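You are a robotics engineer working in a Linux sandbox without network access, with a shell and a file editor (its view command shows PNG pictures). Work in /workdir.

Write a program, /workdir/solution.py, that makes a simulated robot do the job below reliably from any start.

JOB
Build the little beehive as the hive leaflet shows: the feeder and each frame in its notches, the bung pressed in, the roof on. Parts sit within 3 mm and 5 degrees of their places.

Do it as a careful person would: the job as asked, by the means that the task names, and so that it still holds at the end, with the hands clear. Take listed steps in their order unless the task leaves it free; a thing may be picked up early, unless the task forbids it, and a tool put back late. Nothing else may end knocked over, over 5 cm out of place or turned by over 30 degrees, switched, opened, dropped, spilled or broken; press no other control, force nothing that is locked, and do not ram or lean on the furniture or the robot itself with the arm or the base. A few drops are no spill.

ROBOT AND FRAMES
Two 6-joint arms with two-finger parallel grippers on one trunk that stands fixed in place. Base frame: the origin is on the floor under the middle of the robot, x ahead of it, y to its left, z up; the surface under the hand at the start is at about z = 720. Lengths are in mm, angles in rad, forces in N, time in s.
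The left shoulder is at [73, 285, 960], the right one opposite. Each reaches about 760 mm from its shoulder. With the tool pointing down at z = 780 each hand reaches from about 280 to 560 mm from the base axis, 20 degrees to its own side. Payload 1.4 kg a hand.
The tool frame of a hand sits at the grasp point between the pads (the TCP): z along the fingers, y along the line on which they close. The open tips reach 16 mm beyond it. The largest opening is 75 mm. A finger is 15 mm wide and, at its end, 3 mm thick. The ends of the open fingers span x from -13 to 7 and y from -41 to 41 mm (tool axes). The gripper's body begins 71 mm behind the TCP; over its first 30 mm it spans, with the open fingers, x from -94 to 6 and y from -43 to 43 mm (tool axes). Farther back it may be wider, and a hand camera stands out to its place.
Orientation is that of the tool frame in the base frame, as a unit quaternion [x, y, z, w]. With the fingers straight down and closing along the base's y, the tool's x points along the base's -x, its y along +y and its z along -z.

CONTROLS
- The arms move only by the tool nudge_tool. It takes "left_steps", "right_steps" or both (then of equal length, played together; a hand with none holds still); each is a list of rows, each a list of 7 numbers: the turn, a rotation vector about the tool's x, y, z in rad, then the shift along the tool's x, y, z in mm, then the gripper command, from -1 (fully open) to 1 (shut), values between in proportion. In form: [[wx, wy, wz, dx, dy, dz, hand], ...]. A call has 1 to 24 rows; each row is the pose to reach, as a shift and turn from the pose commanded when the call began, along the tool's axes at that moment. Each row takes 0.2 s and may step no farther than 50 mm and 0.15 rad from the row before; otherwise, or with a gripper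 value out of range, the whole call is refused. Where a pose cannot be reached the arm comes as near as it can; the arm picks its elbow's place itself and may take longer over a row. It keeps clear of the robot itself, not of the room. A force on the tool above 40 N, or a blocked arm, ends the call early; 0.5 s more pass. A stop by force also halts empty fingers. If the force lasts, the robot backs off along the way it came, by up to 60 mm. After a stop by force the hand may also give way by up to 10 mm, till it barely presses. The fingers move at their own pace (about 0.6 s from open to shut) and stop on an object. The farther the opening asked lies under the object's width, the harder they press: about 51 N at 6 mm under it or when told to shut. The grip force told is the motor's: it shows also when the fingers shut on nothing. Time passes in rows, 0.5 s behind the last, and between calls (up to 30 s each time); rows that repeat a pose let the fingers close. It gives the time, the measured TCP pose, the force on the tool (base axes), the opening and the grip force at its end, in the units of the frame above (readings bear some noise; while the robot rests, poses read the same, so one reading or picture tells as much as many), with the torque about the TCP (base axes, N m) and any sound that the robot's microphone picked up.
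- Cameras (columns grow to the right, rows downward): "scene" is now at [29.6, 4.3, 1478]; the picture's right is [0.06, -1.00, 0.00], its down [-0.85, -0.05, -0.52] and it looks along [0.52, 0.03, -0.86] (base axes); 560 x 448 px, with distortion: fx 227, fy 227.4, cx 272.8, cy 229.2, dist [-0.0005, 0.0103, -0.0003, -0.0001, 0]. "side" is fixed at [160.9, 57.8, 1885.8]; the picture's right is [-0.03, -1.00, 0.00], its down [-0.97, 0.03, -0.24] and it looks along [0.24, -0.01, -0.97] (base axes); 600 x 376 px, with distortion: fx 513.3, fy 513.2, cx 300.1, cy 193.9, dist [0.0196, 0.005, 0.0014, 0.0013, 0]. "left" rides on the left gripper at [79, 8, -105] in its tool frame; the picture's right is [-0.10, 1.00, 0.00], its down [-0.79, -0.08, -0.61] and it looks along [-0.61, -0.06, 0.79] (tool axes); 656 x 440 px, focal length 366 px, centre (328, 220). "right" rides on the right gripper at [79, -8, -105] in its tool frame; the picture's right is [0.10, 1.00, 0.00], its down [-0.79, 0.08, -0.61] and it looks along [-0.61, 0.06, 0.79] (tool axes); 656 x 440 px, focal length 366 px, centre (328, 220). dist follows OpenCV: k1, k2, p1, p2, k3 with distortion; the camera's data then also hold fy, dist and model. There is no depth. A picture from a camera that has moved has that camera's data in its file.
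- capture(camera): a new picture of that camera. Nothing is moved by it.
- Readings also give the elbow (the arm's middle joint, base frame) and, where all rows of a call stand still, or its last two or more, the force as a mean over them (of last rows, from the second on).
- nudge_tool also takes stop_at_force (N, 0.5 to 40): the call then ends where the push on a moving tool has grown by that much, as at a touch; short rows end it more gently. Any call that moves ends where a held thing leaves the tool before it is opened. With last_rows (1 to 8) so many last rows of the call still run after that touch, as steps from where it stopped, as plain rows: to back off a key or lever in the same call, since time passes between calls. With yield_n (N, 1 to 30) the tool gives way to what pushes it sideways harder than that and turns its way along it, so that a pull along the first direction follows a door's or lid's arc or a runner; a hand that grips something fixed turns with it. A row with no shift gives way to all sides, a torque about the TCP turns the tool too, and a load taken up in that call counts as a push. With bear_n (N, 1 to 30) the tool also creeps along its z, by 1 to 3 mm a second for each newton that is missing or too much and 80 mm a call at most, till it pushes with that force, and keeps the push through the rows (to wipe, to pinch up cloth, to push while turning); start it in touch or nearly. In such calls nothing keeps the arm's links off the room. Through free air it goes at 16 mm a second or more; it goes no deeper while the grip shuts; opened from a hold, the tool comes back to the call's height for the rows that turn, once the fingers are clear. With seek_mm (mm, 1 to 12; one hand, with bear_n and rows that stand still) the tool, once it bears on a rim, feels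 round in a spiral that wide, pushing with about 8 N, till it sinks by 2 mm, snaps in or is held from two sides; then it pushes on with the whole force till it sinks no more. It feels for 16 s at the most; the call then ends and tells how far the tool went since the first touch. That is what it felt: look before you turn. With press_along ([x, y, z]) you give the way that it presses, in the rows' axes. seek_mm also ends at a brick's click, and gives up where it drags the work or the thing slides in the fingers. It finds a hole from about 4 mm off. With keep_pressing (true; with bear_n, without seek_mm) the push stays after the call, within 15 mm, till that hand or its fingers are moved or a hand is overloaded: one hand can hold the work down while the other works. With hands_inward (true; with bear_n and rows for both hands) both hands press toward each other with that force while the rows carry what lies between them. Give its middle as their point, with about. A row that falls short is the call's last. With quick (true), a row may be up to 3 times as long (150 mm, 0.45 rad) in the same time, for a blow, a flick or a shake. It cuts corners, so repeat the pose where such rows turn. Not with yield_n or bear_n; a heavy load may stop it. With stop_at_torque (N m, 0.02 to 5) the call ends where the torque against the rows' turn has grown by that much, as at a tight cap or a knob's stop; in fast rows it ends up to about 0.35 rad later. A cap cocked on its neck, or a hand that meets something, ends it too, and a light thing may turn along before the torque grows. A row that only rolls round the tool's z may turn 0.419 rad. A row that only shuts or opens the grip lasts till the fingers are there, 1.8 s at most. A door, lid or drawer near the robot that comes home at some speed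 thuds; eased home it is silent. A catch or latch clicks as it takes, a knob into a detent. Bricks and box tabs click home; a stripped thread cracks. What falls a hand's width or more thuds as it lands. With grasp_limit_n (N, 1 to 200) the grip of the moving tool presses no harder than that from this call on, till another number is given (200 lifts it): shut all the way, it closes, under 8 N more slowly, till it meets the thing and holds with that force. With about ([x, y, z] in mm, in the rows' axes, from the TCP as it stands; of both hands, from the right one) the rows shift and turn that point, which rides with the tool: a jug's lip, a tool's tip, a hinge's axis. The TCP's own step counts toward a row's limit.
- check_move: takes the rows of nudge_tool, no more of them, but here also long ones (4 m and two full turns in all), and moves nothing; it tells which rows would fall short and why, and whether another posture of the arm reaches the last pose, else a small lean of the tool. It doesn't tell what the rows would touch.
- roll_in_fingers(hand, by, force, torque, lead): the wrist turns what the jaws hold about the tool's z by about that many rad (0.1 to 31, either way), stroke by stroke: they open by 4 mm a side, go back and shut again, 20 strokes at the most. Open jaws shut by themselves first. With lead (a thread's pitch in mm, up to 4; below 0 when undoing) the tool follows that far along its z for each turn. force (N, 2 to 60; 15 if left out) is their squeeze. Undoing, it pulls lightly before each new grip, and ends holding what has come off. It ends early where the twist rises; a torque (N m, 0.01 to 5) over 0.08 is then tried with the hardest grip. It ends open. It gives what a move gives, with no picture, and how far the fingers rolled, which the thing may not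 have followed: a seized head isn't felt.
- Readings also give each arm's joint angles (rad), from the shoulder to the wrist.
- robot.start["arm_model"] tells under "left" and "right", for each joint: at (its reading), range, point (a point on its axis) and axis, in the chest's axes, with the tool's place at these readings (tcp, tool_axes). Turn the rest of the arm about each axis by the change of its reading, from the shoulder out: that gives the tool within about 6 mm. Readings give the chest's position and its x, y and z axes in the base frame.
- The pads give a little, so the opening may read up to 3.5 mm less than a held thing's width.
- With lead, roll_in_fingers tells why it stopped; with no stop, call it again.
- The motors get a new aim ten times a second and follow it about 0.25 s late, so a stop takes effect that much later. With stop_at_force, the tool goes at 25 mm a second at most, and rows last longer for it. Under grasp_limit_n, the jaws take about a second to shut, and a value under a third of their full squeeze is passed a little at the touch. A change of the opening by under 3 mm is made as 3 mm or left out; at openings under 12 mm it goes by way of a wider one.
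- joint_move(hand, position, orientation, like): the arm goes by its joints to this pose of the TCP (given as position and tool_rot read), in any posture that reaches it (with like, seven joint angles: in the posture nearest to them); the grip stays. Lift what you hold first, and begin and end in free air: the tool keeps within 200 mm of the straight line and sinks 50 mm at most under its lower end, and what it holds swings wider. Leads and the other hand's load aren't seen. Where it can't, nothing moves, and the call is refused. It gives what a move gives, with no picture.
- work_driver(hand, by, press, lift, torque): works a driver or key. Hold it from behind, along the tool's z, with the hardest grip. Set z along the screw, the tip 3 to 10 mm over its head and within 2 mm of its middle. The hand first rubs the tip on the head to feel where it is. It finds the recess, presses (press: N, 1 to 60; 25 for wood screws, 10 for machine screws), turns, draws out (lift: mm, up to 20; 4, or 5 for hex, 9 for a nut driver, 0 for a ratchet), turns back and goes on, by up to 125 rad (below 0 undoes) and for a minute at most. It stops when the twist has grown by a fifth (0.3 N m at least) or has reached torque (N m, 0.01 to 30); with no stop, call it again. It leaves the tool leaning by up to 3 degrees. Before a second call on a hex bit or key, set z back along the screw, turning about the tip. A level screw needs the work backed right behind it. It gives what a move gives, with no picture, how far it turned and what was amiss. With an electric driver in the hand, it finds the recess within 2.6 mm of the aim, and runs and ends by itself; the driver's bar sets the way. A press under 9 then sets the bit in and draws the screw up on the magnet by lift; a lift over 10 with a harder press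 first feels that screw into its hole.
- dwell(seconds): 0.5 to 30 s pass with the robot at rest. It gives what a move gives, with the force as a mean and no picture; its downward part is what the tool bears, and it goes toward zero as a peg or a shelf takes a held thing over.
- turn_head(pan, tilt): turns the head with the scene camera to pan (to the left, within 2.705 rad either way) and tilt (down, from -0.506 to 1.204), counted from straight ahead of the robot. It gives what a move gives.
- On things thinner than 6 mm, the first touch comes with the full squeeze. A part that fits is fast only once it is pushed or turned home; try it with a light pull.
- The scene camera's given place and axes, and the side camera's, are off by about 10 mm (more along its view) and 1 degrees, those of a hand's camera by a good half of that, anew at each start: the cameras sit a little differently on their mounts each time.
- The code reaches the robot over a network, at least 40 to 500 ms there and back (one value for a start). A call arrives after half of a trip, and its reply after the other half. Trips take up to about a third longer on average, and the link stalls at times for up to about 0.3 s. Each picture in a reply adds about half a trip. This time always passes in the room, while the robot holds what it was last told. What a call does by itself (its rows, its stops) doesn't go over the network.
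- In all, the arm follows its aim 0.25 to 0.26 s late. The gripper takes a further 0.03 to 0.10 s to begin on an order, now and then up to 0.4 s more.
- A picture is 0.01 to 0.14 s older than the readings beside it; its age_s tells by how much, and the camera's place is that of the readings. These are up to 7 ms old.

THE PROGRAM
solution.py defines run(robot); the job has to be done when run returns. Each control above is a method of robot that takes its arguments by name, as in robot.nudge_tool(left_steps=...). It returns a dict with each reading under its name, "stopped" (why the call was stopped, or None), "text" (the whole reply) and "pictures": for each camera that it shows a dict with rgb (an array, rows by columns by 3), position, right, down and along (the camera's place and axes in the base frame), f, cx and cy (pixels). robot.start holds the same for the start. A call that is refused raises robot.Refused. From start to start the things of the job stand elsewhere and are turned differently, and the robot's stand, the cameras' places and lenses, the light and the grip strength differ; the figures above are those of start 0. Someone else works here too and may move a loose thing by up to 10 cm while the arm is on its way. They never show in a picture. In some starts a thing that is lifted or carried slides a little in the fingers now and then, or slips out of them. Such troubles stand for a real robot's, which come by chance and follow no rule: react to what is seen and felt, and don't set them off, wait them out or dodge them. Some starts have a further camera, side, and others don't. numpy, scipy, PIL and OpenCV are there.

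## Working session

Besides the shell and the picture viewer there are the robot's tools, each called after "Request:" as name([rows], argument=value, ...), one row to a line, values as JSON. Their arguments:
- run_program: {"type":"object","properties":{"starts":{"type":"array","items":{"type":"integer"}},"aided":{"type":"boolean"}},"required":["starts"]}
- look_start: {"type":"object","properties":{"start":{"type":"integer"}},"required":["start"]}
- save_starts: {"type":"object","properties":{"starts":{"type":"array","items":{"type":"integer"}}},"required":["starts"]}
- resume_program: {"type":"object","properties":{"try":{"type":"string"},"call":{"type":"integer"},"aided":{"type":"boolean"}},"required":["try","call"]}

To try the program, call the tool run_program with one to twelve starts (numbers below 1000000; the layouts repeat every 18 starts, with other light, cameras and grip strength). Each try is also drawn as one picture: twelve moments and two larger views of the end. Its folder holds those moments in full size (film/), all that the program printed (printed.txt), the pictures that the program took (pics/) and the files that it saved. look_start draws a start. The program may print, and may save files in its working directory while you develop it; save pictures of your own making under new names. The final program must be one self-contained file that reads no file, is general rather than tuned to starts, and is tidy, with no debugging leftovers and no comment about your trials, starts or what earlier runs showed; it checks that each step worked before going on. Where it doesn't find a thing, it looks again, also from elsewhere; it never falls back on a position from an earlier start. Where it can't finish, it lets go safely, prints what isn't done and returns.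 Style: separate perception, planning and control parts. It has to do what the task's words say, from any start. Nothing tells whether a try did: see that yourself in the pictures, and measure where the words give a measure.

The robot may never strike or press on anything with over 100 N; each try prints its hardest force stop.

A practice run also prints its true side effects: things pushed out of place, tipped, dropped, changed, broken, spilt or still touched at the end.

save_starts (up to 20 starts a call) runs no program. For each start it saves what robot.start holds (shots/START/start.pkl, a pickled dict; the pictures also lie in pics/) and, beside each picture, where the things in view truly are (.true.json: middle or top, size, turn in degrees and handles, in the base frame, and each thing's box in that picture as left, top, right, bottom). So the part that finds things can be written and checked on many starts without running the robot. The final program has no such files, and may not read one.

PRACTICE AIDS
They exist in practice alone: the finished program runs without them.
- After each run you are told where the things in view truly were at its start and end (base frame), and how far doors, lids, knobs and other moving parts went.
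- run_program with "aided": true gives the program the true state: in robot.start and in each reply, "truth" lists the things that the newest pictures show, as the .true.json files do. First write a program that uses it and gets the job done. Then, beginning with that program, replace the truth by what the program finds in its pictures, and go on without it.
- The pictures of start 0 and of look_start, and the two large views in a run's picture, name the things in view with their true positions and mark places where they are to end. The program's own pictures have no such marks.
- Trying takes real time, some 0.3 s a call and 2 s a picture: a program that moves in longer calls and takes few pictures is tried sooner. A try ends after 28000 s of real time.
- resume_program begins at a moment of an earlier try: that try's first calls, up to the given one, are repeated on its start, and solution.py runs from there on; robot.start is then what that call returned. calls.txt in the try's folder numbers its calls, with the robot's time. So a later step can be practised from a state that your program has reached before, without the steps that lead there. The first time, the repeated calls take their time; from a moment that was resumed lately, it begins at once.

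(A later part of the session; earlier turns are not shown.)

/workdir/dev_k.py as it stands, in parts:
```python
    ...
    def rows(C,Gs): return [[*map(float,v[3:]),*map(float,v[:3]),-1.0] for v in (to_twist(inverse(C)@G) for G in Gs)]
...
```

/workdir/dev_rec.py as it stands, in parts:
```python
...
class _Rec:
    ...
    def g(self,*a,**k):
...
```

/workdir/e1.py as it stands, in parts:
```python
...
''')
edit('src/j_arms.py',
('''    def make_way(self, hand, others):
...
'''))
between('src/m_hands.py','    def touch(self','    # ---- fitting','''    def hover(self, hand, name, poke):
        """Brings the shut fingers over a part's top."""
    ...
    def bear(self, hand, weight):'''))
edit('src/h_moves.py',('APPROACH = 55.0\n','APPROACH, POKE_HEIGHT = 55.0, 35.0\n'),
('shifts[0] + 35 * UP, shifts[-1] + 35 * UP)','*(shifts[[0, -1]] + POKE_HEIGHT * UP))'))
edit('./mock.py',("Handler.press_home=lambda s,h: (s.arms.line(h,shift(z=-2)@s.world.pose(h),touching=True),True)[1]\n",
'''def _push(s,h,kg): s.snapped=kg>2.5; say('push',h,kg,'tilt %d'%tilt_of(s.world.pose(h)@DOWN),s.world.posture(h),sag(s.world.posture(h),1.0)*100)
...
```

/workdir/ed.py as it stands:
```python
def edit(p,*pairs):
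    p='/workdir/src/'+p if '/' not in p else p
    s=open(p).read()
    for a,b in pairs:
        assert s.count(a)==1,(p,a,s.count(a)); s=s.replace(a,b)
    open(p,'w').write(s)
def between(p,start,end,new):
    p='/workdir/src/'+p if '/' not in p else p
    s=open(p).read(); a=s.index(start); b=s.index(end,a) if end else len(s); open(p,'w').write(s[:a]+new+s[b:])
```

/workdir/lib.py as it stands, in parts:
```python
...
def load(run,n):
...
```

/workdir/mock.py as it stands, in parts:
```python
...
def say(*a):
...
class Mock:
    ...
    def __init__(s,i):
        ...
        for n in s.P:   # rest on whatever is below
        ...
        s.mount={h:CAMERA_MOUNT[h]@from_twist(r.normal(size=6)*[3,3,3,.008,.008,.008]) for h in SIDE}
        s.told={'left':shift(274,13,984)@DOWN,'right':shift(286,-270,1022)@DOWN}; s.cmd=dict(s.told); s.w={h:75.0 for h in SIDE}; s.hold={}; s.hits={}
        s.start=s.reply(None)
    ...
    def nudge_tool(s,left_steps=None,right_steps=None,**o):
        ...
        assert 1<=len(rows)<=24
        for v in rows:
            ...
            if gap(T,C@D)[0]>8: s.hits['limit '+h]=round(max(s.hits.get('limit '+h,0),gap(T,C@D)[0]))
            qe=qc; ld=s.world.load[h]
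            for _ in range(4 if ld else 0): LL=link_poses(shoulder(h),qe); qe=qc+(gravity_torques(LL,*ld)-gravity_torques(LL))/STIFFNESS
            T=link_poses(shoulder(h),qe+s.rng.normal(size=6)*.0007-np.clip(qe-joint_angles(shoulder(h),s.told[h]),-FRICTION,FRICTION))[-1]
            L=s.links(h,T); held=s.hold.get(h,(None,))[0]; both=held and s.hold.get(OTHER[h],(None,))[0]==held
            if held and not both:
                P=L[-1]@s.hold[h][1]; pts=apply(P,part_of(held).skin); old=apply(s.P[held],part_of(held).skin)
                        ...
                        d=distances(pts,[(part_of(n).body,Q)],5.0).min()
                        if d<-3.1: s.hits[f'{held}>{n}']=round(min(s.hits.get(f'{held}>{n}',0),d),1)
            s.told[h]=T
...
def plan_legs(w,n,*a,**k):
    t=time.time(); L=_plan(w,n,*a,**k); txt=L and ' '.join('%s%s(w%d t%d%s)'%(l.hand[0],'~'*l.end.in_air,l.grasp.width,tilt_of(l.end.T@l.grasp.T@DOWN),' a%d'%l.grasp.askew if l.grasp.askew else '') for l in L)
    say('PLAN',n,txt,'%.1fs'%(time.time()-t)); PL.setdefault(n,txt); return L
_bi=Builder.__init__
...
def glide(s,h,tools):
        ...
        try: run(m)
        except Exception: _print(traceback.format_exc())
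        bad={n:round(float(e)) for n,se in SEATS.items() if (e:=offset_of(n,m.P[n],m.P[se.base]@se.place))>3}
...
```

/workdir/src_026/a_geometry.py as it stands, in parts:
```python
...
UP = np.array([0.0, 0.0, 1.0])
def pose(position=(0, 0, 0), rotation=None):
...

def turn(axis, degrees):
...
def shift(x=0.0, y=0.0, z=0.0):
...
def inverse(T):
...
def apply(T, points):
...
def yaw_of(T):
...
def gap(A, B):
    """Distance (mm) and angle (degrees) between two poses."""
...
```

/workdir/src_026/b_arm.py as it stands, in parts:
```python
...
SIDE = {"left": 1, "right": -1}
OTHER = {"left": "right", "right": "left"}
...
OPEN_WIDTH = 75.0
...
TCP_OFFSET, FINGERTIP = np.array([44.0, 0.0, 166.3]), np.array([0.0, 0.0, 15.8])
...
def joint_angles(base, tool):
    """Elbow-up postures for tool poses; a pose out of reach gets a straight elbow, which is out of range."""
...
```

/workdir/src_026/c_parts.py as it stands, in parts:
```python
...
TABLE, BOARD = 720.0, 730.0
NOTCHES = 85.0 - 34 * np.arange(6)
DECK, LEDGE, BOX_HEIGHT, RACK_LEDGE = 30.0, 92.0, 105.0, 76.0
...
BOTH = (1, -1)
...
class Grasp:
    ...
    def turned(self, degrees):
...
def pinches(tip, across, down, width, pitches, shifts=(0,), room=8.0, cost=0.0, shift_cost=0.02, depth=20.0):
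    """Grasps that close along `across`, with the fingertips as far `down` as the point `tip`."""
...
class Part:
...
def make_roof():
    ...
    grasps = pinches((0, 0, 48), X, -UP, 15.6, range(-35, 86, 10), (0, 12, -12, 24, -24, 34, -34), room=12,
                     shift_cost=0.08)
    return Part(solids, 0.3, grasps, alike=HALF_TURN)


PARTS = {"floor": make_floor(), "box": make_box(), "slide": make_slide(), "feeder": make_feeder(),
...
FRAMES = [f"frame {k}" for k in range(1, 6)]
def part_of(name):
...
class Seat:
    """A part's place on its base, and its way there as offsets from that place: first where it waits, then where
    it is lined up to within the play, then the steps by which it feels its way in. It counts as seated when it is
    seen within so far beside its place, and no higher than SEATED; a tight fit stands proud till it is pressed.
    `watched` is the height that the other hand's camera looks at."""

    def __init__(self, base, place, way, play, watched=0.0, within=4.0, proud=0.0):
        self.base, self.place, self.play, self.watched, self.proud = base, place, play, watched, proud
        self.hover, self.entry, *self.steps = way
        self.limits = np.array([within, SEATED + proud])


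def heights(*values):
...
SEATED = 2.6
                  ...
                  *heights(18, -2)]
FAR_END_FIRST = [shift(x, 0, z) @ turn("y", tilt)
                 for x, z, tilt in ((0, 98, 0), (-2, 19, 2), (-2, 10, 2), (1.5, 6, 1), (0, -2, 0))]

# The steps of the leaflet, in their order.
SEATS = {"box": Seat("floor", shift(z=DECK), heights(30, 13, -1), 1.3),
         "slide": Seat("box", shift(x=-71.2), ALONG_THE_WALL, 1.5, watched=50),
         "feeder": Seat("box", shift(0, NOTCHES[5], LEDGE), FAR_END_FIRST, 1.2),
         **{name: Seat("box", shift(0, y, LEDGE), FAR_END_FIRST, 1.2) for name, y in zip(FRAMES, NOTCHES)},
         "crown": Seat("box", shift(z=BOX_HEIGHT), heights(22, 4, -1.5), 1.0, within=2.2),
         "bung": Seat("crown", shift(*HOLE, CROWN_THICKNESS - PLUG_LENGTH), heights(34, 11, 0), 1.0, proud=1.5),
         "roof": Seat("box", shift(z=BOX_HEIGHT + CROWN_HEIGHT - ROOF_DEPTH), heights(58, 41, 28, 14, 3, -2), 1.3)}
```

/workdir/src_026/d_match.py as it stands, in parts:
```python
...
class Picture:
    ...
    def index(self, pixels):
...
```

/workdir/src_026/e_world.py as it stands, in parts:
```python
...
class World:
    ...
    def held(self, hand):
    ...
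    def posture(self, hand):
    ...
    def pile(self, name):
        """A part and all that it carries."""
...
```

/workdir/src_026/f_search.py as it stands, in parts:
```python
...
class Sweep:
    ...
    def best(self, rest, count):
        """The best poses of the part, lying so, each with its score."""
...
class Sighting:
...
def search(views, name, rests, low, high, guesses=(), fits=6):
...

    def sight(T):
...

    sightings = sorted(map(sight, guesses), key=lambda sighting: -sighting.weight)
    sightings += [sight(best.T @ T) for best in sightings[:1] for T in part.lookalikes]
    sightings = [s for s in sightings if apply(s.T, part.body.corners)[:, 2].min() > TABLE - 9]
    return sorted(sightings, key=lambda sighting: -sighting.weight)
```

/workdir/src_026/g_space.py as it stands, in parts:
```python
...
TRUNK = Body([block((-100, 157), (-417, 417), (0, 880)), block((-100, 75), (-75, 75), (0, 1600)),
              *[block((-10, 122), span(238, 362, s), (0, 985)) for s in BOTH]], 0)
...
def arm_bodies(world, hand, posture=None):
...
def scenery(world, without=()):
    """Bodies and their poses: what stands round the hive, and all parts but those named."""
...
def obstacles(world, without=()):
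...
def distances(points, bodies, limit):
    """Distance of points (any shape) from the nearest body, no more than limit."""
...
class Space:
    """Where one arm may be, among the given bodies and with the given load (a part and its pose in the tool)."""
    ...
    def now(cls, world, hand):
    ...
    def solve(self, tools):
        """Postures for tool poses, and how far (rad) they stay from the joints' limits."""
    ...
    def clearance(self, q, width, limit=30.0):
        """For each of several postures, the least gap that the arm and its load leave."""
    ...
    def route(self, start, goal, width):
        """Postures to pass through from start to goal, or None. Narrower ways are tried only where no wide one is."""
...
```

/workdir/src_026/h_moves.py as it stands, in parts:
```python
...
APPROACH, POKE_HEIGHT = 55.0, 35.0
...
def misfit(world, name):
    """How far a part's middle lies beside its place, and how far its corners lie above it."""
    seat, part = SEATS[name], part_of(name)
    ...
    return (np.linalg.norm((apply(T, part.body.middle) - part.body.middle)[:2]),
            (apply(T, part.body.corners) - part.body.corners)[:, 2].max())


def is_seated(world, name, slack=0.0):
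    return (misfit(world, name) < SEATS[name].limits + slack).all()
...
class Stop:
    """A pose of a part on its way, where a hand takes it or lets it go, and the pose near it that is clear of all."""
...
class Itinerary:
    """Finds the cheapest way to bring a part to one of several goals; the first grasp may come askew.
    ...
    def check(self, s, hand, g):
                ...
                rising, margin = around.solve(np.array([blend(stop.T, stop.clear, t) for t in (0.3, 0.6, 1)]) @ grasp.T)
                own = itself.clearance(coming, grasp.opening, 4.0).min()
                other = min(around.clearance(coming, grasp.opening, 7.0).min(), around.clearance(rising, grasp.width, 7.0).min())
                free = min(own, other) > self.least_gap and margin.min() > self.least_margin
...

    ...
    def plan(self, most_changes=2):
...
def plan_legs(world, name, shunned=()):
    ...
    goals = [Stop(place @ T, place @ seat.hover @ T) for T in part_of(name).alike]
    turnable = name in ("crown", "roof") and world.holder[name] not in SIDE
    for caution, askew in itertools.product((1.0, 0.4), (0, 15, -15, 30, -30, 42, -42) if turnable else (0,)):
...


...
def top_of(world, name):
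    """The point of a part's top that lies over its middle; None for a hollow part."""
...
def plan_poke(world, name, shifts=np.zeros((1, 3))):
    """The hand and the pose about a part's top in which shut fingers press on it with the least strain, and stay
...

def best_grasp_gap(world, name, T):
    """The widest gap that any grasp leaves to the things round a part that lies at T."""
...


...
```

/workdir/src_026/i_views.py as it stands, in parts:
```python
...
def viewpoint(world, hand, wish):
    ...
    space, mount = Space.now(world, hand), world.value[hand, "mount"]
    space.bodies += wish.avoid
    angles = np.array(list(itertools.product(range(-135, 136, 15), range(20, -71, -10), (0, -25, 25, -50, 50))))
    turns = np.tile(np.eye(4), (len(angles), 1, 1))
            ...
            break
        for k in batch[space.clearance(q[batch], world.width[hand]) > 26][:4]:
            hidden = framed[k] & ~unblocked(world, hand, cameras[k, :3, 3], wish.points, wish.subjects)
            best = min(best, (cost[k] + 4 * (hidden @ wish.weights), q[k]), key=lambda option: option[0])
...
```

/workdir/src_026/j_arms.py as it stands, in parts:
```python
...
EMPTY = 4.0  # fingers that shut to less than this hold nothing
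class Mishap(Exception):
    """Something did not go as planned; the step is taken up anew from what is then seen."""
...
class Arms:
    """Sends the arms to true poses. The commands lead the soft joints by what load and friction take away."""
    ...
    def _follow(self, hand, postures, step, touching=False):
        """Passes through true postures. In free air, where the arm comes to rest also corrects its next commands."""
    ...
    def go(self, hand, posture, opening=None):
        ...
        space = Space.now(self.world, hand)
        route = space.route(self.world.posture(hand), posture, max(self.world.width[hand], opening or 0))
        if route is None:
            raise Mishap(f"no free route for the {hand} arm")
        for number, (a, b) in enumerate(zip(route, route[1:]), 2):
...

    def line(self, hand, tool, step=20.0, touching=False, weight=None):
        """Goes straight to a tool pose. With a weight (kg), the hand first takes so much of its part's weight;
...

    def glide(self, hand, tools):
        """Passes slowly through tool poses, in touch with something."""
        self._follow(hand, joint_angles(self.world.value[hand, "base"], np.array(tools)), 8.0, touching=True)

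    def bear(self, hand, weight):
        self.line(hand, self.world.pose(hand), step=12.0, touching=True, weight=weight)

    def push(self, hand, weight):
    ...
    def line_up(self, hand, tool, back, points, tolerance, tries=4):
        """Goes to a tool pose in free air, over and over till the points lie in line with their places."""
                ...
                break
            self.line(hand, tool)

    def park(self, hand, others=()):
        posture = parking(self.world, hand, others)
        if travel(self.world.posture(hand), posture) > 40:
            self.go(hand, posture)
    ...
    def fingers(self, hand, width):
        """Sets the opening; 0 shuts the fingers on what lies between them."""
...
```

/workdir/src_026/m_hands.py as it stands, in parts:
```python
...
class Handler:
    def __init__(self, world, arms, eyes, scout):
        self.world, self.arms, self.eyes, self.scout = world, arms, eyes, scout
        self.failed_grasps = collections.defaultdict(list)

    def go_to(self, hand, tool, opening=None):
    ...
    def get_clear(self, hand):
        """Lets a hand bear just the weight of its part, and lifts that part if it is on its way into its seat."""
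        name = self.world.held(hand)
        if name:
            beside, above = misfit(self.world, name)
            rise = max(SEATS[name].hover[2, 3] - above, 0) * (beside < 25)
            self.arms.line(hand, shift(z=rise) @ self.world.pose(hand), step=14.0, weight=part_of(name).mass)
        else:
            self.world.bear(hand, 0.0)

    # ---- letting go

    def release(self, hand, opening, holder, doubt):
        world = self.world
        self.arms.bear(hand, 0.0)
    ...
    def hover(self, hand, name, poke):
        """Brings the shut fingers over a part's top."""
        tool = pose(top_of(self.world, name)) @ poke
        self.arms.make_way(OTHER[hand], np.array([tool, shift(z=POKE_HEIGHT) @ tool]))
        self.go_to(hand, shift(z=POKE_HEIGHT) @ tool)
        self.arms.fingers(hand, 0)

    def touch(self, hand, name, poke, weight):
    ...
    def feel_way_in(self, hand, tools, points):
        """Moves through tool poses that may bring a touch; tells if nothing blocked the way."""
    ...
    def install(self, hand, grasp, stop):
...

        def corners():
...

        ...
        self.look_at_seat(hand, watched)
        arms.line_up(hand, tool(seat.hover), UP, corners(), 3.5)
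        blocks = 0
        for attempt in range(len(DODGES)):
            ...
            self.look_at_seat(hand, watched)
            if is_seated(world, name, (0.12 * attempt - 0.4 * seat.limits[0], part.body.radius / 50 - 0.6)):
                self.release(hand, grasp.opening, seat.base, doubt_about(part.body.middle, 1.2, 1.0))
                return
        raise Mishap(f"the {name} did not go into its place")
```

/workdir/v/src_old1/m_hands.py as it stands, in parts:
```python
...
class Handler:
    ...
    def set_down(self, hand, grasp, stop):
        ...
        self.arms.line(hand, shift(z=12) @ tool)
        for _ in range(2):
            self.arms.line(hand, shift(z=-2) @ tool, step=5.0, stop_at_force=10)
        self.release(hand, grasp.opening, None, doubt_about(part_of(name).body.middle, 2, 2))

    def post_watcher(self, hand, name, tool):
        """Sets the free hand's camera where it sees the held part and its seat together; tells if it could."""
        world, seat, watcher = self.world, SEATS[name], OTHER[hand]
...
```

```bash
cd /workdir; cat > t_.py <<'E'
from ed import *
# 1 turn in the misfit
edit('c_parts.py',
('''    it is lined up to within the play, then the steps by which it feels its way in. It counts as seated when it is
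    seen within so far beside its place, and no higher than SEATED; a tight fit stands proud till it is pressed.
    `watched` is the height that the other hand's camera looks at."""

    def __init__(self, base, place, way, play, watched=0.0, within=4.0, proud=0.0):
        self.base, self.place, self.play, self.watched, self.proud = base, place, play, watched, proud
        self.hover, self.entry, *self.steps = way
        self.limits = np.array([within, SEATED + proud])
''','''    it is lined up to within the play, then the steps by which it feels its way in. A deep part first passes the
    lead-in. It counts as seated when it is seen within so far beside its place, no higher than SEATED and turned
    no more than given; a tight fit stands proud till it is pressed. The other hand's camera looks at the height
    `watched`."""

    def __init__(self, base, place, way, play, lead_in=(), watched=0.0, within=4.0, proud=0.0, turned=4.0):
        self.base, self.place, self.play, self.watched, self.proud = base, place, play, watched, proud
        self.lead_in, (self.hover, self.entry, *self.steps) = lead_in, way
        self.limits = np.array([within, SEATED + proud, turned])
'''),
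('''FAR_END_FIRST = [shift(x, 0, z) @ turn("y", tilt)
                 for x, z, tilt in ((0, 98, 0), (-2, 19, 2), (-2, 10, 2), (1.5, 6, 1), (0, -2, 0))]
''','''# A top bar's far end is dipped into its notch and pushed against the wall; then the near end has room.
FAR_END_FIRST = [shift(x, 0, z) @ turn("y", tilt) for x, z, tilt in
                 ((0, 98, 0), (-2, 19, 2), (-2, 10.5, 2), (4.5, 10, 3.5), (4.5, 3, 1), (1, -2, 0))]
'''),
('''         "feeder": Seat("box", shift(0, NOTCHES[5], LEDGE), FAR_END_FIRST, 1.2),
         **{name: Seat("box", shift(0, y, LEDGE), FAR_END_FIRST, 1.2) for name, y in zip(FRAMES, NOTCHES)},
''','''         **{name: Seat("box", shift(0, y, LEDGE), FAR_END_FIRST, 1.2, heights(58), within=8.0)
            for name, y in zip(["feeder", *FRAMES], np.roll(NOTCHES, 1))},
'''),
('''heights(34, 11, 0), 1.0, proud=1.5),''','''heights(34, 11, 0), 1.0,
                      proud=1.5, turned=360.0),'''),
('''                     shift_cost=0.08)
    return Part(solids, 0.3''','''                     shift_cost=0.08)
    for s in BOTH:
        grasps += pinches((-69.7 * s, 0, 23), UP, s * X, 46, (-30, -15, 0, 15, 30, 45), (0, 20, -20), cost=3.0, depth=14)
    return Part(solids, 0.3'''))
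edit('h_moves.py',
('''    """How far a part's middle lies beside its place, and how far its corners lie above it."""''',
 '''    """How far a part's middle lies beside its place, how far its corners lie above it, and how far it is turned."""'''),
('''[:, 2].max())


def is_seated''','''[:, 2].max(), abs(yaw_of(T)))


def is_seated'''),
('''                own = itself.clearance(coming, grasp.opening, 4.0).min()
''','''                own = itself.clearance(coming, grasp.opening, 4.0).min() if k < len(self.part.grasps) else 4.0
'''))
between('h_moves.py','def best_grasp_gap',None,'''def is_graspable(world, name, T):
    """Whether a part that lies at T has a grasp that is well in reach and clear of the things round it."""
    bodies = obstacles(world, world.pile(name))
    for hand, opening in itertools.product(SIDE, {grasp.opening for grasp in part_of(name).grasps}):
        space = Space(world, hand, bodies)
        q, margin = space.solve(np.array([T @ g.T for g in part_of(name).grasps if g.opening == opening and g.cost < 2]))
        if (margin > 0.3).any() and space.clearance(q[margin > 0.3], opening, 8.0).max() > 2:
            return True
    return False


def plan_drag(world, name, step=12.0):
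    """The hand, its pose and the shifts by which a low part that no grasp reaches is drawn into the open.

    The way never leads down a sloping top, since the fingertips would slide there."""
    part, T = part_of(name), world.pose(name)
    skin = apply(T, part.skin)
    if top_of(world, name) is None or np.ptp(skin[:, 2]) > 70:
        return None
    axis = T[:3, np.abs(T[2, :3]).argmax()]
    shifts = np.array([(x, y, 0) for x in step * np.arange(-15, 16) for y in step * np.arange(-15, 16)])
    bodies, start = [(TRUNK, pose())] + scenery(world, world.pile(name)), len(shifts) // 2
    gaps = distances(skin + 4 * UP + shifts[:, None], bodies, 15.0).min(1)
    moves = shifts - shifts[:, None]
    lengths = np.linalg.norm(moves, axis=2)
    lengths *= ((lengths < 1.5 * step) * (moves @ axis * axis[2] < 0.1 * lengths)
                * (gaps > min(gaps[start], 3) - 1) * (1 + (15 - gaps) / 5))
    costs, before = dijkstra(lengths, indices=start, return_predecessors=True)
    for goal in np.argsort(costs)[1:np.isfinite(costs).sum()]:
        worth_trying = np.abs(shifts[goal]).max() < 4 * step or not (shifts[goal] / step % 2).any()
        if worth_trying and is_graspable(world, name, pose(shifts[goal]) @ T):
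            path = [goal]
            while path[0] != start:
                path.insert(0, before[path[0]])
            poke = plan_poke(world, name, shifts[path])
            if poke:
                return (*poke, shifts[path])
    return None
''')
# 2 lookalikes
edit('f_search.py',
('''    sightings += [sight(best.T @ T) for best in sightings[:1] for T in part.lookalikes]
''','''    for _ in range(2):
        twins = [sight(best.T @ T) for best in sightings[:1] for T in part.lookalikes]
        sightings = sorted(sightings + twins, key=lambda sighting: -sighting.weight)
        if not twins or sightings[0] not in twins:
            break
'''),
('''    sightings = [s for s in sightings if apply(s.T, part.body.corners)[:, 2].min() > TABLE - 9]
    return sorted(sightings, key=lambda sighting: -sighting.weight)
''','''    return [s for s in sightings if apply(s.T, part.body.corners)[:, 2].min() > TABLE - 9]
'''))
# 7 watcher
edit('i_views.py',
('''    space.bodies += wish.avoid
''','''    arms = Space(world, hand, arm_bodies(world, OTHER[hand]) + wish.avoid)
'''),
('''        for k in batch[space.clearance(q[batch], world.width[hand]) > 26][:4]:
''','''        free = (space.clearance(q[batch], world.width[hand]) > 26) & (arms.clearance(q[batch], OPEN_WIDTH, 55.0) > 50)
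        for k in batch[free][:4]:
'''))
# 3, 6 arms
edit('j_arms.py',
('''        route = space.route(self.world.posture(hand), posture, max(self.world.width[hand], opening or 0))
        if route is None:
''','''        route = space.route(self.world.posture(hand), posture, max(self.world.width[hand], opening or 0))
        if route is None or space.clearance(posture[None], opening or self.world.width[hand])[0] < -3:
'''),
('''                break
            self.line(hand, tool)
''','''                break
            self.line(hand, tool)
            if gap(self.world.pose(hand), tool)[0] > 12:
                raise Mishap(f"something holds the {hand} hand back")
'''),
('''    def glide(self, hand, tools):
        """Passes slowly through tool poses, in touch with something."""
        self._follow(hand, joint_angles(self.world.value[hand, "base"], np.array(tools)), 8.0, touching=True)
''','''    def glide(self, hand, tools):
        """Draws the fingertips slowly through tool poses, and on by as much as friction has kept them behind."""
        base = self.world.value[hand, "base"]
        self._follow(hand, joint_angles(base, np.array(tools)), 8.0, touching=True)
        lag = apply(tools[-1], FINGERTIP) - apply(self.world.pose(hand), FINGERTIP)
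        self._follow(hand, joint_angles(base, shift(*np.clip(lag[:2], -25, 25)) @ tools[-1])[None], 8.0, touching=True)
'''))
edit('m_hands.py',
('''            beside, above = misfit(self.world, name)
''','''            beside, above, _ = misfit(self.world, name)
'''),
('''        """Lets a hand bear just the weight of its part, and lifts that part if it is on its way into its seat."""
''','''        """Lets a hand bear just the weight of its part, and lifts that part if it is on its way into its seat.
        A hand that should hold nothing lets go of what it has caught."""
'''),
('''        else:
            self.world.bear(hand, 0.0)

''','''        else:
            self.world.bear(hand, 0.0)
            if self.arms.grip[hand] == 1 and self.world.width[hand] > EMPTY:
                self.arms.fingers(hand, min(self.world.width[hand] + 15, OPEN_WIDTH))

'''),
('''        """Brings the shut fingers over a part's top."""
        tool = pose(top_of(self.world, name)) @ poke
''','''        """Shuts the fingers in free air, and brings them over a part's top."""
        tool = pose(top_of(self.world, name)) @ poke
        if Space.now(self.world, hand).clearance(self.world.posture(hand)[None], 0)[0] < 8:
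            self.arms.park(hand)
        self.arms.fingers(hand, 0)
        if self.world.width[hand] > EMPTY:
            raise Mishap(f"something is between the {hand} fingers")
'''),
('''        self.go_to(hand, shift(z=POKE_HEIGHT) @ tool)
        self.arms.fingers(hand, 0)
''','''        self.go_to(hand, shift(z=POKE_HEIGHT) @ tool)
'''),
('''        arms.line_up(hand, tool(seat.hover), UP, corners(), 3.5)
''','''        arms.line_up(hand, tool(seat.hover), UP, corners(), 1.8 if seat.lead_in else 3.5)
        if not self.feel_way_in(hand, [tool(offset) for offset in seat.lead_in], corners()):
            raise Mishap(f"the {name} met something on its way into the {seat.base}")
'''),
('''part.body.radius / 50 - 0.6)):''','''part.body.radius / 50 - 0.6, 0)):'''),
('''        raise Mishap(f"the {name} did not go into its place")
''','''        self.refusals[name] += 1
        raise (Mishap if self.refusals[name] % 2 else Adrift)(f"the {name} did not go into its place")
'''),
('''        self.failed_grasps = collections.defaultdict(list)
''','''        self.failed_grasps, self.refusals = collections.defaultdict(list), collections.Counter()
'''))
E
python t_.py; export OMP_NUM_THREADS=1 OPENBLAS_NUM_THREADS=1
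cat > v/noaskew.py <<'E'
def _plan(world,name,shunned=()):
    seat = SEATS[name]; place = world.pose(seat.base) @ seat.place
    goals = [Stop(place @ T, place @ seat.hover @ T) for T in part_of(name).alike]
    for caution in (1.0,.4):
        legs = Itinerary(world, name, goals, 0, shunned, caution).plan()
        if legs: return legs
E
ALL=1 PRE=v/noaskew.py timeout 570 python mock.py 17,4,2,6,1,8,10 box roof 2>&1 | cut -c1-260
```

```text
Traceback (most recent call last):
  File "/workdir/mock.py", line 126, in <module>
    try: run(m)
         ~~~^^^
  File "/workdir/src/n_job.py", line 146, in run
    left = builder.build()
  File "/workdir/src/n_job.py", line 130, in build
    while left and self.fit(left[0]):
                   ~~~~~~~~^^^^^^^^^
  File "/workdir/src/n_job.py", line 124, in fit
    return self.keep_at(lambda: self.advance(name)) and (not seat.proud or self.fit(seat.base))
           ~~~~~~~~~~~~^^^^^^^^^^^^^^^^^^^^^^^^^^^^
  File "/workdir/src/n_job.py", line 112, in keep_at
    if step():
       ~~~~^^
  File "/workdir/src/n_job.py", line 124, in <lambda>
    return self.keep_at(lambda: self.advance(name)) and (not seat.proud or self.fit(seat.base))
                                ~~~~~~~~~~~~^^^^^^
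  File "/workdir/src/n_job.py", line 32, in advance
    self.handler.drag(name)
    ~~~~~~~~~~~~~~~~~^^^^^^
  File "/workdir/src/m_hands.py", line 167, in drag
    world, plan = self.world, plan_drag(self.world, name)
                              ~~~~~~~~~^^^^^^^^^^^^^^^^^^
  File "/workdir/src/h_moves.py", line 289, in plan_drag
    if worth_trying and is_graspable(world, name, pose(shifts[goal]) @ T):
                        ~~~~~~~~~~~~^^^^^^^^^^^^^^^^^^^^^^^^^^^^^^^^^^^^^
  File "/workdir/src/h_moves.py", line 264, in is_graspable
    q, margin = space.solve(np.array([T @ g.T for g in part_of(name).grasps if g.opening == opening and g.cost < 2]))
                ~~~~~~~~~~~^^^^^^^^^^^^^^^^^^^^^^^^^^^^^^^^^^^^^^^^^^^^^^^^^^^^^^^^^^^^^^^^^^^^^^^^^^^^^^^^^^^^^^^^^^
  File "/workdir/src/g_space.py", line 61, in solve
    q = joint_angles(self.base, tools)
  File "/workdir/src/b_arm.py", line 47, in joint_angles
    wrist = inverse(base) @ tool @ pose(-TCP_OFFSET) @ DOWN
            ~~~~~~~~~~~~~~^~~~~~
ValueError: matmul: Input operand 1 has a mismatch in its core dimension 0, with gufunc signature (n?,k),(k,m?)->(n?,m?) (size 0 is different from 4)

== 17 sim 77 cpu 6 calls 69 bad {'roof': 355} hits {'box>floor': -10.2} 
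    {'box': 'l(w13 t36)', 'roof': None} 
    []
Traceback (most recent call last):
  File "/workdir/mock.py", line 126, in <module>
    try: run(m)
         ~~~^^^
  File "/workdir/src/n_job.py", line 146, in run
    left = builder.build()
  File "/workdir/src/n_job.py", line 130, in build
    while left and self.fit(left[0]):
                   ~~~~~~~~^^^^^^^^^
  File "/workdir/src/n_job.py", line 124, in fit
    return self.keep_at(lambda: self.advance(name)) and (not seat.proud or self.fit(seat.base))
           ~~~~~~~~~~~~^^^^^^^^^^^^^^^^^^^^^^^^^^^^
  File "/workdir/src/n_job.py", line 112, in keep_at
    if step():
       ~~~~^^
  File "/workdir/src/n_job.py", line 124, in <lambda>
    return self.keep_at(lambda: self.advance(name)) and (not seat.proud or self.fit(seat.base))
                                ~~~~~~~~~~~~^^^^^^
  File "/workdir/src/n_job.py", line 32, in advance
    self.handler.drag(name)
    ~~~~~~~~~~~~~~~~~^^^^^^
  File "/workdir/src/m_hands.py", line 167, in drag
    world, plan = self.world, plan_drag(self.world, name)
                              ~~~~~~~~~^^^^^^^^^^^^^^^^^^
  File "/workdir/src/h_moves.py", line 289, in plan_drag
    if worth_trying and is_graspable(world, name, pose(shifts[goal]) @ T):
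                        ~~~~~~~~~~~~^^^^^^^^^^^^^^^^^^^^^^^^^^^^^^^^^^^^^
  File "/workdir/src/h_moves.py", line 264, in is_graspable
    q, margin = space.solve(np.array([T @ g.T for g in part_of(name).grasps if g.opening == opening and g.cost < 2]))
                ~~~~~~~~~~~^^^^^^^^^^^^^^^^^^^^^^^^^^^^^^^^^^^^^^^^^^^^^^^^^^^^^^^^^^^^^^^^^^^^^^^^^^^^^^^^^^^^^^^^^^
  File "/workdir/src/g_space.py", line 61, in solve
    q = joint_angles(self.base, tools)
  File "/workdir/src/b_arm.py", line 47, in joint_angles
    wrist = inverse(base) @ tool @ pose(-TCP_OFFSET) @ DOWN
            ~~~~~~~~~~~~~~^~~~~~
ValueError: matmul: Input operand 1 has a mismatch in its core dimension 0, with gufunc signature (n?,k),(k,m?)->(n?,m?) (size 0 is different from 4)

== 4 sim 73 cpu 6 calls 58 bad {'box': 3, 'roof': 408} hits {'box>floor': -10.2} 
    {'box': 'l(w13 t12)', 'roof': None} 
    []
Traceback (most recent call last):
  File "/workdir/mock.py", line 126, in <module>
    try: run(m)
         ~~~^^^
  File "/workdir/src/n_job.py", line 146, in run
    left = builder.build()
  File "/workdir/src/n_job.py", line 130, in build
    while left and self.fit(left[0]):
                   ~~~~~~~~^^^^^^^^^
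  File "/workdir/src/n_job.py", line 124, in fit
    return self.keep_at(lambda: self.advance(name)) and (not seat.proud or self.fit(seat.base))
           ~~~~~~~~~~~~^^^^^^^^^^^^^^^^^^^^^^^^^^^^
  File "/workdir/src/n_job.py", line 112, in keep_at
    if step():
       ~~~~^^
  File "/workdir/src/n_job.py", line 124, in <lambda>
    return self.keep_at(lambda: self.advance(name)) and (not seat.proud or self.fit(seat.base))
                                ~~~~~~~~~~~~^^^^^^
  File "/workdir/src/n_job.py", line 32, in advance
    self.handler.drag(name)
    ~~~~~~~~~~~~~~~~~^^^^^^
  File "/workdir/src/m_hands.py", line 167, in drag
    world, plan = self.world, plan_drag(self.world, name)
                              ~~~~~~~~~^^^^^^^^^^^^^^^^^^
  File "/workdir/src/h_moves.py", line 289, in plan_drag
    if worth_trying and is_graspable(world, name, pose(shifts[goal]) @ T):
                        ~~~~~~~~~~~~^^^^^^^^^^^^^^^^^^^^^^^^^^^^^^^^^^^^^
  File "/workdir/src/h_moves.py", line 264, in is_graspable
    q, margin = space.solve(np.array([T @ g.T for g in part_of(name).grasps if g.opening == opening and g.cost < 2]))
                ~~~~~~~~~~~^^^^^^^^^^^^^^^^^^^^^^^^^^^^^^^^^^^^^^^^^^^^^^^^^^^^^^^^^^^^^^^^^^^^^^^^^^^^^^^^^^^^^^^^^^
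  File "/workdir/src/g_space.py", line 61, in solve
    q = joint_angles(self.base, tools)
  File "/workdir/src/b_arm.py", line 47, in joint_angles
    wrist = inverse(base) @ tool @ pose(-TCP_OFFSET) @ DOWN
            ~~~~~~~~~~~~~~^~~~~~
ValueError: matmul: Input operand 1 has a mismatch in its core dimension 0, with gufunc signature (n?,k),(k,m?)->(n?,m?) (size 0 is different from 4)

== 2 sim 68 cpu 5 calls 53 bad {'box': 3, 'roof': 362} hits {} 
    {'box': 'l(w13 t24)', 'roof': None} 
    []
Traceback (most recent call last):
  File "/workdir/mock.py", line 126, in <module>
    try: run(m)
         ~~~^^^
  File "/workdir/src/n_job.py", line 146, in run
    left = builder.build()
  File "/workdir/src/n_job.py", line 130, in build
    while left and self.fit(left[0]):
                   ~~~~~~~~^^^^^^^^^
  File "/workdir/src/n_job.py", line 124, in fit
    return self.keep_at(lambda: self.advance(name)) and (not seat.proud or self.fit(seat.base))
           ~~~~~~~~~~~~^^^^^^^^^^^^^^^^^^^^^^^^^^^^
  File "/workdir/src/n_job.py", line 112, in keep_at
    if step():
       ~~~~^^
  File "/workdir/src/n_job.py", line 124, in <lambda>
    return self.keep_at(lambda: self.advance(name)) and (not seat.proud or self.fit(seat.base))
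                                ~~~~~~~~~~~~^^^^^^
  File "/workdir/src/n_job.py", line 32, in advance
    self.handler.drag(name)
    ~~~~~~~~~~~~~~~~~^^^^^^
  File "/workdir/src/m_hands.py", line 167, in drag
    world, plan = self.world, plan_drag(self.world, name)
                              ~~~~~~~~~^^^^^^^^^^^^^^^^^^
  File "/workdir/src/h_moves.py", line 289, in plan_drag
    if worth_trying and is_graspable(world, name, pose(shifts[goal]) @ T):
                        ~~~~~~~~~~~~^^^^^^^^^^^^^^^^^^^^^^^^^^^^^^^^^^^^^
  File "/workdir/src/h_moves.py", line 264, in is_graspable
    q, margin = space.solve(np.array([T @ g.T for g in part_of(name).grasps if g.opening == opening and g.cost < 2]))
                ~~~~~~~~~~~^^^^^^^^^^^^^^^^^^^^^^^^^^^^^^^^^^^^^^^^^^^^^^^^^^^^^^^^^^^^^^^^^^^^^^^^^^^^^^^^^^^^^^^^^^
  File "/workdir/src/g_space.py", line 61, in solve
    q = joint_angles(self.base, tools)
  File "/workdir/src/b_arm.py", line 47, in joint_angles
    wrist = inverse(base) @ tool @ pose(-TCP_OFFSET) @ DOWN
            ~~~~~~~~~~~~~~^~~~~~
ValueError: matmul: Input operand 1 has a mismatch in its core dimension 0, with gufunc signature (n?,k),(k,m?)->(n?,m?) (size 0 is different from 4)

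== 6 sim 66 cpu 6 calls 52 bad {'roof': 367} hits {} 
    {'box': 'l(w13 t0)', 'roof': None} 
    []
== 1 sim 110 cpu 6 calls 81 bad {'roof': 3} hits {} 
    {'box': 'l(w13 t24)', 'roof': 'l(w15 t65)'} 
    ['The hive is built.']
== 8 sim 139 cpu 9 calls 113 bad {} hits {'box>floor': -4.7} 
    {'box': 'l(w13 t12)', 'roof': 'l(w15 t64)'} 
    ['The hive is built.']
Traceback (most recent call last):
  File "/workdir/mock.py", line 126, in <module>
    try: run(m)
         ~~~^^^
  File "/workdir/src/n_job.py", line 146, in run
    left = builder.build()
  File "/workdir/src/n_job.py", line 130, in build
    while left and self.fit(left[0]):
                   ~~~~~~~~^^^^^^^^^
  File "/workdir/src/n_job.py", line 124, in fit
    return self.keep_at(lambda: self.advance(name)) and (not seat.proud or self.fit(seat.base))
           ~~~~~~~~~~~~^^^^^^^^^^^^^^^^^^^^^^^^^^^^
  File "/workdir/src/n_job.py", line 112, in keep_at
    if step():
       ~~~~^^
  File "/workdir/src/n_job.py", line 124, in <lambda>
    return self.keep_at(lambda: self.advance(name)) and (not seat.proud or self.fit(seat.base))
                                ~~~~~~~~~~~~^^^^^^
  File "/workdir/src/n_job.py", line 32, in advance
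    self.handler.drag(name)
    ~~~~~~~~~~~~~~~~~^^^^^^
  File "/workdir/src/m_hands.py", line 167, in drag
    world, plan = self.world, plan_drag(self.world, name)
                              ~~~~~~~~~^^^^^^^^^^^^^^^^^^
  File "/workdir/src/h_moves.py", line 289, in plan_drag
    if worth_trying and is_graspable(world, name, pose(shifts[goal]) @ T):
                        ~~~~~~~~~~~~^^^^^^^^^^^^^^^^^^^^^^^^^^^^^^^^^^^^^
  File "/workdir/src/h_moves.py", line 264, in is_graspable
    q, margin = space.solve(np.array([T @ g.T for g in part_of(name).grasps if g.opening == opening and g.cost < 2]))
                ~~~~~~~~~~~^^^^^^^^^^^^^^^^^^^^^^^^^^^^^^^^^^^^^^^^^^^^^^^^^^^^^^^^^^^^^^^^^^^^^^^^^^^^^^^^^^^^^^^^^^
  File "/workdir/src/g_space.py", line 61, in solve
    q = joint_angles(self.base, tools)
  File "/workdir/src/b_arm.py", line 47, in joint_angles
    wrist = inverse(base) @ tool @ pose(-TCP_OFFSET) @ DOWN
            ~~~~~~~~~~~~~~^~~~~~
ValueError: matmul: Input operand 1 has a mismatch in its core dimension 0, with gufunc signature (n?,k),(k,m?)->(n?,m?) (size 0 is different from 4)

== 10 sim 71 cpu 5 calls 52 bad {'roof': 369} hits {} 
    {'box': 'l(w13 t11)', 'roof': None} 
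    []
```

```bash
cd /workdir; cat > t_.py <<'E'
from ed import *
between('h_moves.py','def is_graspable','def plan_drag','''def is_graspable(world, name, T):
    """Whether a part that lies at T has a grasp that is well in reach and clear of the things round it."""
    bodies, grasps = obstacles(world, world.pile(name)), part_of(name).grasps
    for hand, opening in itertools.product(SIDE, {grasp.opening for grasp in grasps}):
        space = Space(world, hand, bodies)
        q, margin = space.solve(np.array([T @ grasp.T for grasp in grasps if grasp.opening == opening]))
        if (margin > 0.35).any() and space.clearance(q[margin > 0.35], opening, 8.0).max() > 2:
            return True
    return False


''')
E
python t_.py; export OMP_NUM_THREADS=1 OPENBLAS_NUM_THREADS=1
sed -i 's/PL.setdefault(n,txt)/PL.update({n:txt} if not PL.get(n) else {})/; s/_print(traceback.format_exc())/_print(traceback.format_exc()[-700:])/' mock.py
ALL=1 PRE=v/noaskew.py timeout 570 python mock.py 17,4,2,6,10 box roof 2>&1 | cut -c1-260 | tail -30
```

```text
== 17 sim 182 cpu 27 calls 142 bad {'roof': 4} hits {'box>floor': -10.2, 'l>roof': -11.7} 
    {'box': 'l(w13 t36)', 'roof': 'l~(w15 t87) r(w46 t90)'} 
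    ['drag roof [-144.    0.    0.]', 'The hive is built.']
== 4 sim 181 cpu 40 calls 131 bad {'box': 3} hits {'box>floor': -10.2, 'l>roof': -18.1} 
    {'box': 'l(w13 t12)', 'roof': 'l(w15 t25) l(w15 t65)'} 
    ['drag roof [-96.  24.   0.]', 'The hive is built.']
== 2 sim 150 cpu 32 calls 115 bad {'box': 3} hits {'l>roof': -4.9} 
    {'box': 'l(w13 t24)', 'roof': 'l(w15 t4) l(w15 t64)'} 
    ['drag roof [-48.  24.   0.]', 'The hive is built.']
== 6 sim 160 cpu 13 calls 119 bad {'roof': 3} hits {'l>roof': -9.4} 
    {'box': 'l(w13 t0)', 'roof': 'l(w15 t35) l(w15 t64)'} 
    ['drag roof [-36.  24.   0.]', 'The hive is built.']
== 10 sim 179 cpu 28 calls 146 bad {} hits {'l>roof': -4.6} 
    {'box': 'l(w13 t11)', 'roof': 'l(w15 t4) l(w15 t44)'} 
    ['drag roof [-12.   0.   0.]', 'The hive is built.']
```

```bash
cd /workdir; export OMP_NUM_THREADS=1 OPENBLAS_NUM_THREADS=1
sed -i "s/if d<-3.1: s.hits\[f'{held}>{n}'\]=round(min(s.hits.get(f'{held}>{n}',0),d),1)/if d<-3.1: s.hits[f'{held}>{n}']=round(min(s.hits.get(f'{held}>{n}',0),d),1); say('HIT',held,n,d,'call',s.calls,(inverse(Q)@P)[:3,3],[f.name for f in traceback.extract_stack()[2:-3]][4:])/" mock.py
V=1 timeout 570 python mock.py 17 box 2>&1 | cut -c1-200 | tail -12
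```

```text
    HIT box floor -9.341735459528266 call 48 [-16.5  14.8   7.8] ['advance', 'carry', 'install', 'line', '_follow']
    HIT box floor -8.965866285234029 call 48 [-16.5  14.8   7.8] ['advance', 'carry', 'install', 'line', '_follow']
    HIT box floor -9.92891325399421 call 48 [-11.5  11.1  14.7] ['advance', 'carry', 'install', 'line', '_follow']
    HIT box floor -4.71903983352297 call 48 [-3.   5.6 26.5] ['advance', 'carry', 'install', 'line', '_follow']
    HIT box floor -10.219377759096346 call 57 [-19.   10.2   7.6] ['advance', 'carry', 'install', 'line', '_follow']
    HIT box floor -9.02009003257183 call 57 [-18.9  10.    8.1] ['advance', 'carry', 'install', 'line', '_follow']
    HIT box floor -10.00892408819675 call 57 [-14.6   6.9  14. ] ['advance', 'carry', 'install', 'line', '_follow']
    HIT box floor -4.723042513932796 call 57 [-5.9  1.1 25.1] ['advance', 'carry', 'install', 'line', '_follow']
The hive is built.
== 17 sim 84 cpu 5 calls 71 bad {} hits {'box>floor': -10.2} 
    {} 
    []
```

```bash
cd /workdir; export OMP_NUM_THREADS=1 OPENBLAS_NUM_THREADS=1
cat > v/dbg.py <<'E'
_b=Arms.bear
def b(s,h,kg):
    w=s.world; n=w.held(h); m=s.robot
    f=lambda: n and ((inverse(m.P[SEATS[n].base])@m.P[n])[:3,3],(inverse(w.pose(SEATS[n].base))@w.pose(n))[:3,3])
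    x=f(); _b(s,h,kg); say('bear',kg,x,f(),w.posture(h))
Arms.bear=b
E
V=1 PRE=v/dbg.py timeout 570 python mock.py 17 box 2>&1 | cut -c1-250 | grep -v HIT | tail -12
```

```text
    PLAN box l(w13 t36) 0.1s
    PLAN box l(w13 t36) 0.0s
    bear -0.15 (array([-0.1,  0.7, 29.8]), array([ 0.1,  0.7, 29.7])) (array([ 1.7,  2.2, 31.8]), array([ 2.1,  2.1, 32. ])) [-0.4  1.   1.   0.5  0.2  0.3]
    bear -0.15 (array([-1.6, -1. , 30.1]), array([-1.5, -1. , 30.1])) (array([-1.6, -2.7, 31.3]), array([-1.2, -2.8, 31.4])) [-0.4  1.   1.   0.5  0.2  0.3]
    bear -0.15 (array([ 0.4, -0.1, 29.9]), array([ 0.5, -0.1, 29.9])) (array([ 1. , -1.3, 32. ]), array([ 1.4, -1.3, 32.1])) [-0.4  1.   1.   0.5  0.2  0.3]
    bear 0.0 (array([ 1. , -1.3, 32. ]), array([ 1.1, -1.3, 32. ])) (array([ 0.1, -0.7, 30.4]), array([ 0. , -0.6, 30.3])) [-0.4  1.   1.   0.5  0.2  0.3]
The hive is built.
== 17 sim 84 cpu 5 calls 71 bad {} hits {'box>floor': -10.2} 
    {} 
    []
```

```bash
cd /workdir; export OMP_NUM_THREADS=1 OPENBLAS_NUM_THREADS=1
ALL=1 PRE=v/noaskew.py timeout 200 python mock.py 12,15 box slide 2>&1 | cut -c1-260 | tail -30;  PRE=v/noaskew.py timeout 370 python mock.py 0,1,2,3,4,5,6,7,8,9,10,11,12,13,14,15,16,17 box crown 2>&1 | sed "s/'box>floor': [-0-9.]*//; s/'The hive is built.'//" | paste - - - | tr -s ' \t' | cut -c1-220
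```

```text
== 12 sim 198 cpu 44 calls 138 bad {} hits {'box>floor': -3.3, 'r>slide': -2.0} 
    {'box': 'l(w13 t0)', 'slide': 'r~(w66 t90) l(w18 t30)'} 
    ['drag slide [  0. -12.   0.]', 'Trouble: the slide cannot be brought to its place as it is held.', 'The hive is built.']
== 15 sim 161 cpu 33 calls 113 bad {} hits {'r>slide': -2.0} 
    {'box': 'l(w13 t11)', 'slide': 'r~(w66 t75) l(w18 t45)'} 
    ['drag slide [  0. -72.   0.]', 'The hive is built.']
== 0 sim 199 cpu 21 calls 177 bad {} hits {} 	 {'crown': 'r(w13 t20) l(w13 t30)'} 	 []
== 1 sim 144 cpu 15 calls 111 bad {} hits {'crown>box': -4.6} 	 {'crown': 'r~(w13 t35) l~(w13 t72) r(w13 t39)'} 	 []
== 2 sim 124 cpu 37 calls 95 bad {'box': 3} hits {} 	 {'crown': 'r~(w13 t41) l(w13 t69)'} 	 []
== 3 sim 116 cpu 7 calls 85 bad {} hits {} 	 {} 	 []
== 4 sim 152 cpu 13 calls 114 bad {'box': 3} hits {} 	 {'crown': 'r~(w13 t35) l~(w13 t80) r(w13 t49)'} 	 []
== 5 sim 160 cpu 14 calls 139 bad {'crown': 537} hits {} 	 {'crown': None} 	 ['Trouble: the box did not go into its place.', 'Trouble: the crown is out of reach.', 'Not fitted: crown.']
== 6 sim 105 cpu 7 calls 84 bad {} hits {} 	 {} 	 []
== 7 sim 126 cpu 7 calls 112 bad {} hits {} 	 {} 	 []
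== 8 sim 192 cpu 16 calls 179 bad {} hits {, 'crown>box': -5.7} 	 {'crown': 'r~(w13 t35) l(w13 t70)'} 	 ['Trouble: no free route for the right arm.', ]
== 9 sim 105 cpu 7 calls 79 bad {'box': 3} hits {} 	 {} 	 []
== 10 sim 126 cpu 8 calls 117 bad {} hits {} 	 {} 	 []
== 11 sim 105 cpu 5 calls 86 bad {} hits {} 	 {} 	 []
== 12 sim 106 cpu 6 calls 84 bad {} hits {} 	 {} 	 []
== 13 sim 113 cpu 7 calls 83 bad {} hits {} 	 {} 	 []
== 14 sim 131 cpu 14 calls 98 bad {} hits {} 	 {'crown': 'r~(w13 t35) l(w13 t70)'} 	 []
== 15 sim 135 cpu 11 calls 115 bad {} hits {} 	 {'crown': 'r(w13 t20) l(w13 t30)'} 	 []
== 16 sim 120 cpu 9 calls 97 bad {} hits {} 	 {} 	 []
== 17 sim 187 cpu 24 calls 143 bad {} hits {, 'r>crown': -6.7, 'r>rack': -5.0} 	 {'crown': 'r~(w13 t41) l~(w13 t80) r(w13 t49)'} 	 ['Trouble: the crown is out of reach.', 'drag crown [-24. -72. 0.]', ]
```

```bash
cd /workdir; export OMP_NUM_THREADS=1 OPENBLAS_NUM_THREADS=1
cat > t_.py <<'E'
from ed import *
edit('./mock.py',("qe=qc; ld=s.world.load[h]\n","qe=qc; ld=s.world.load[h]\n            if h in s.hold:\n                ramp=min(1,(rows.index(v)+1)/min(len(rows),3)); k=s.kg.get(h,0); ld=(k+(max(ld[0],0)-k)*ramp,ld[1])\n            if v is rows[-1]: s.kg[h]=max(ld[0],0)\n"),
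("s.hold={}; s.hits={}","s.hold={}; s.hits={}; s.kg={}"))
edit('h_moves.py',('''    turnable = name in ("crown", "roof") and world.holder[name] not in SIDE''','''    turnable = name == "crown" and world.holder[name] not in SIDE'''))
E
python t_.py
cat > v/dbg.py <<'E'
_g=Arms.go
def g(s,h,q,o=None):
    try: _g(s,h,q,o)
    except Mishap:
        w=s.world; sp=Space.now(w,h); say('GO FAIL',h,sp.tool(q)[:3,3],sp.clearance(q[None],o or w.width[h]),sp.clearance(w.posture(h)[None],w.width[h]),[f.name for f in traceback.extract_stack()[4:-1]]); raise
Arms.go=g
_p0=_plan
def _plan(w,n,*a):
    L=_p0(w,n,*a)
    if L is None and w.holder[n] in SIDE: pickle.dump(w.__dict__,open('/workdir/v/w.pkl','wb'))
    return L
E
V=1 PRE=v/dbg.py timeout 200 python mock.py 8 box crown 2>&1 | cut -c1-220 | grep -v "HIT box"| tail -14;  V=1 PRE=v/dbg.py timeout 200 python mock.py 12 box slide 2>&1 | cut -c1-200 | grep -v HIT| tail -14
```

```text
    HIT crown box -3.3131497680035196 call 101 [-3.   3.2 98.6] ['advance', 'carry', 'install', 'line', '_follow']
    HIT crown box -4.110184031738051 call 106 [ -0.2   1.1 105.4] ['advance', 'carry', 'install', 'bear', 'line', '_follow']
    HIT crown box -4.51395156124196 call 106 [-5.7  4.2 93.2] ['advance', 'carry', 'install', 'bear', 'line', '_follow']
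    HIT crown box -5.875643999728027 call 109 [-6.2  4.5 91.5] ['advance', 'carry', 'install', 'line', '_follow']
    HIT crown box -3.8309192929813847 call 115 [-5.6  3.6 93.8] ['advance', 'carry', 'install', 'bear', 'line', '_follow']
    HIT crown box -4.113829327302888 call 115 [-5.9  3.9 93.3] ['advance', 'carry', 'install', 'bear', 'line', '_follow']
    HIT crown box -4.696780041137572 call 118 [-6.7  3.  92.1] ['advance', 'carry', 'install', 'line', '_follow']
    HIT crown box -3.344383312082755 call 122 [-6.1  2.3 93.1] ['advance', 'carry', 'install', 'bear', 'line', '_follow']
    HIT crown box -3.794561517176703 call 125 [-6.5  1.1 92.5] ['advance', 'carry', 'install', 'line', '_follow']
    HIT crown box -3.7530175332267746 call 130 [  1.1   0.5 105.7] ['advance', 'carry', 'install', 'bear', 'line', '_follow']
The hive is built.
== 8 sim 149 cpu 37 calls 139 bad {} hits {'box>floor': -4.7, 'crown>box': -5.9} 
    {'crown': 'r~(w13 t35) l(w13 t69)'} 
    []
    PLAN box l(w13 t0) 0.1s
    PLAN box l(w13 t0) 0.0s
    PLAN slide None 17.7s
    PLAN slide r~(w66 t90) l(w18 t30) 1.7s
    PLAN slide r~(w66 t90) l(w18 t30) 0.6s
    PLAN slide l(w18 t30) 0.0s
The hive is built.
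== 12 sim 146 cpu 31 calls 108 bad {} hits {'box>floor': -4.7, 'r>slide': -1.9, 'slide>floor': -3.1} 
    {'slide': 'r~(w66 t90) l(w18 t30)'} 
    ['drag slide [  0. -12.   0.]']
```

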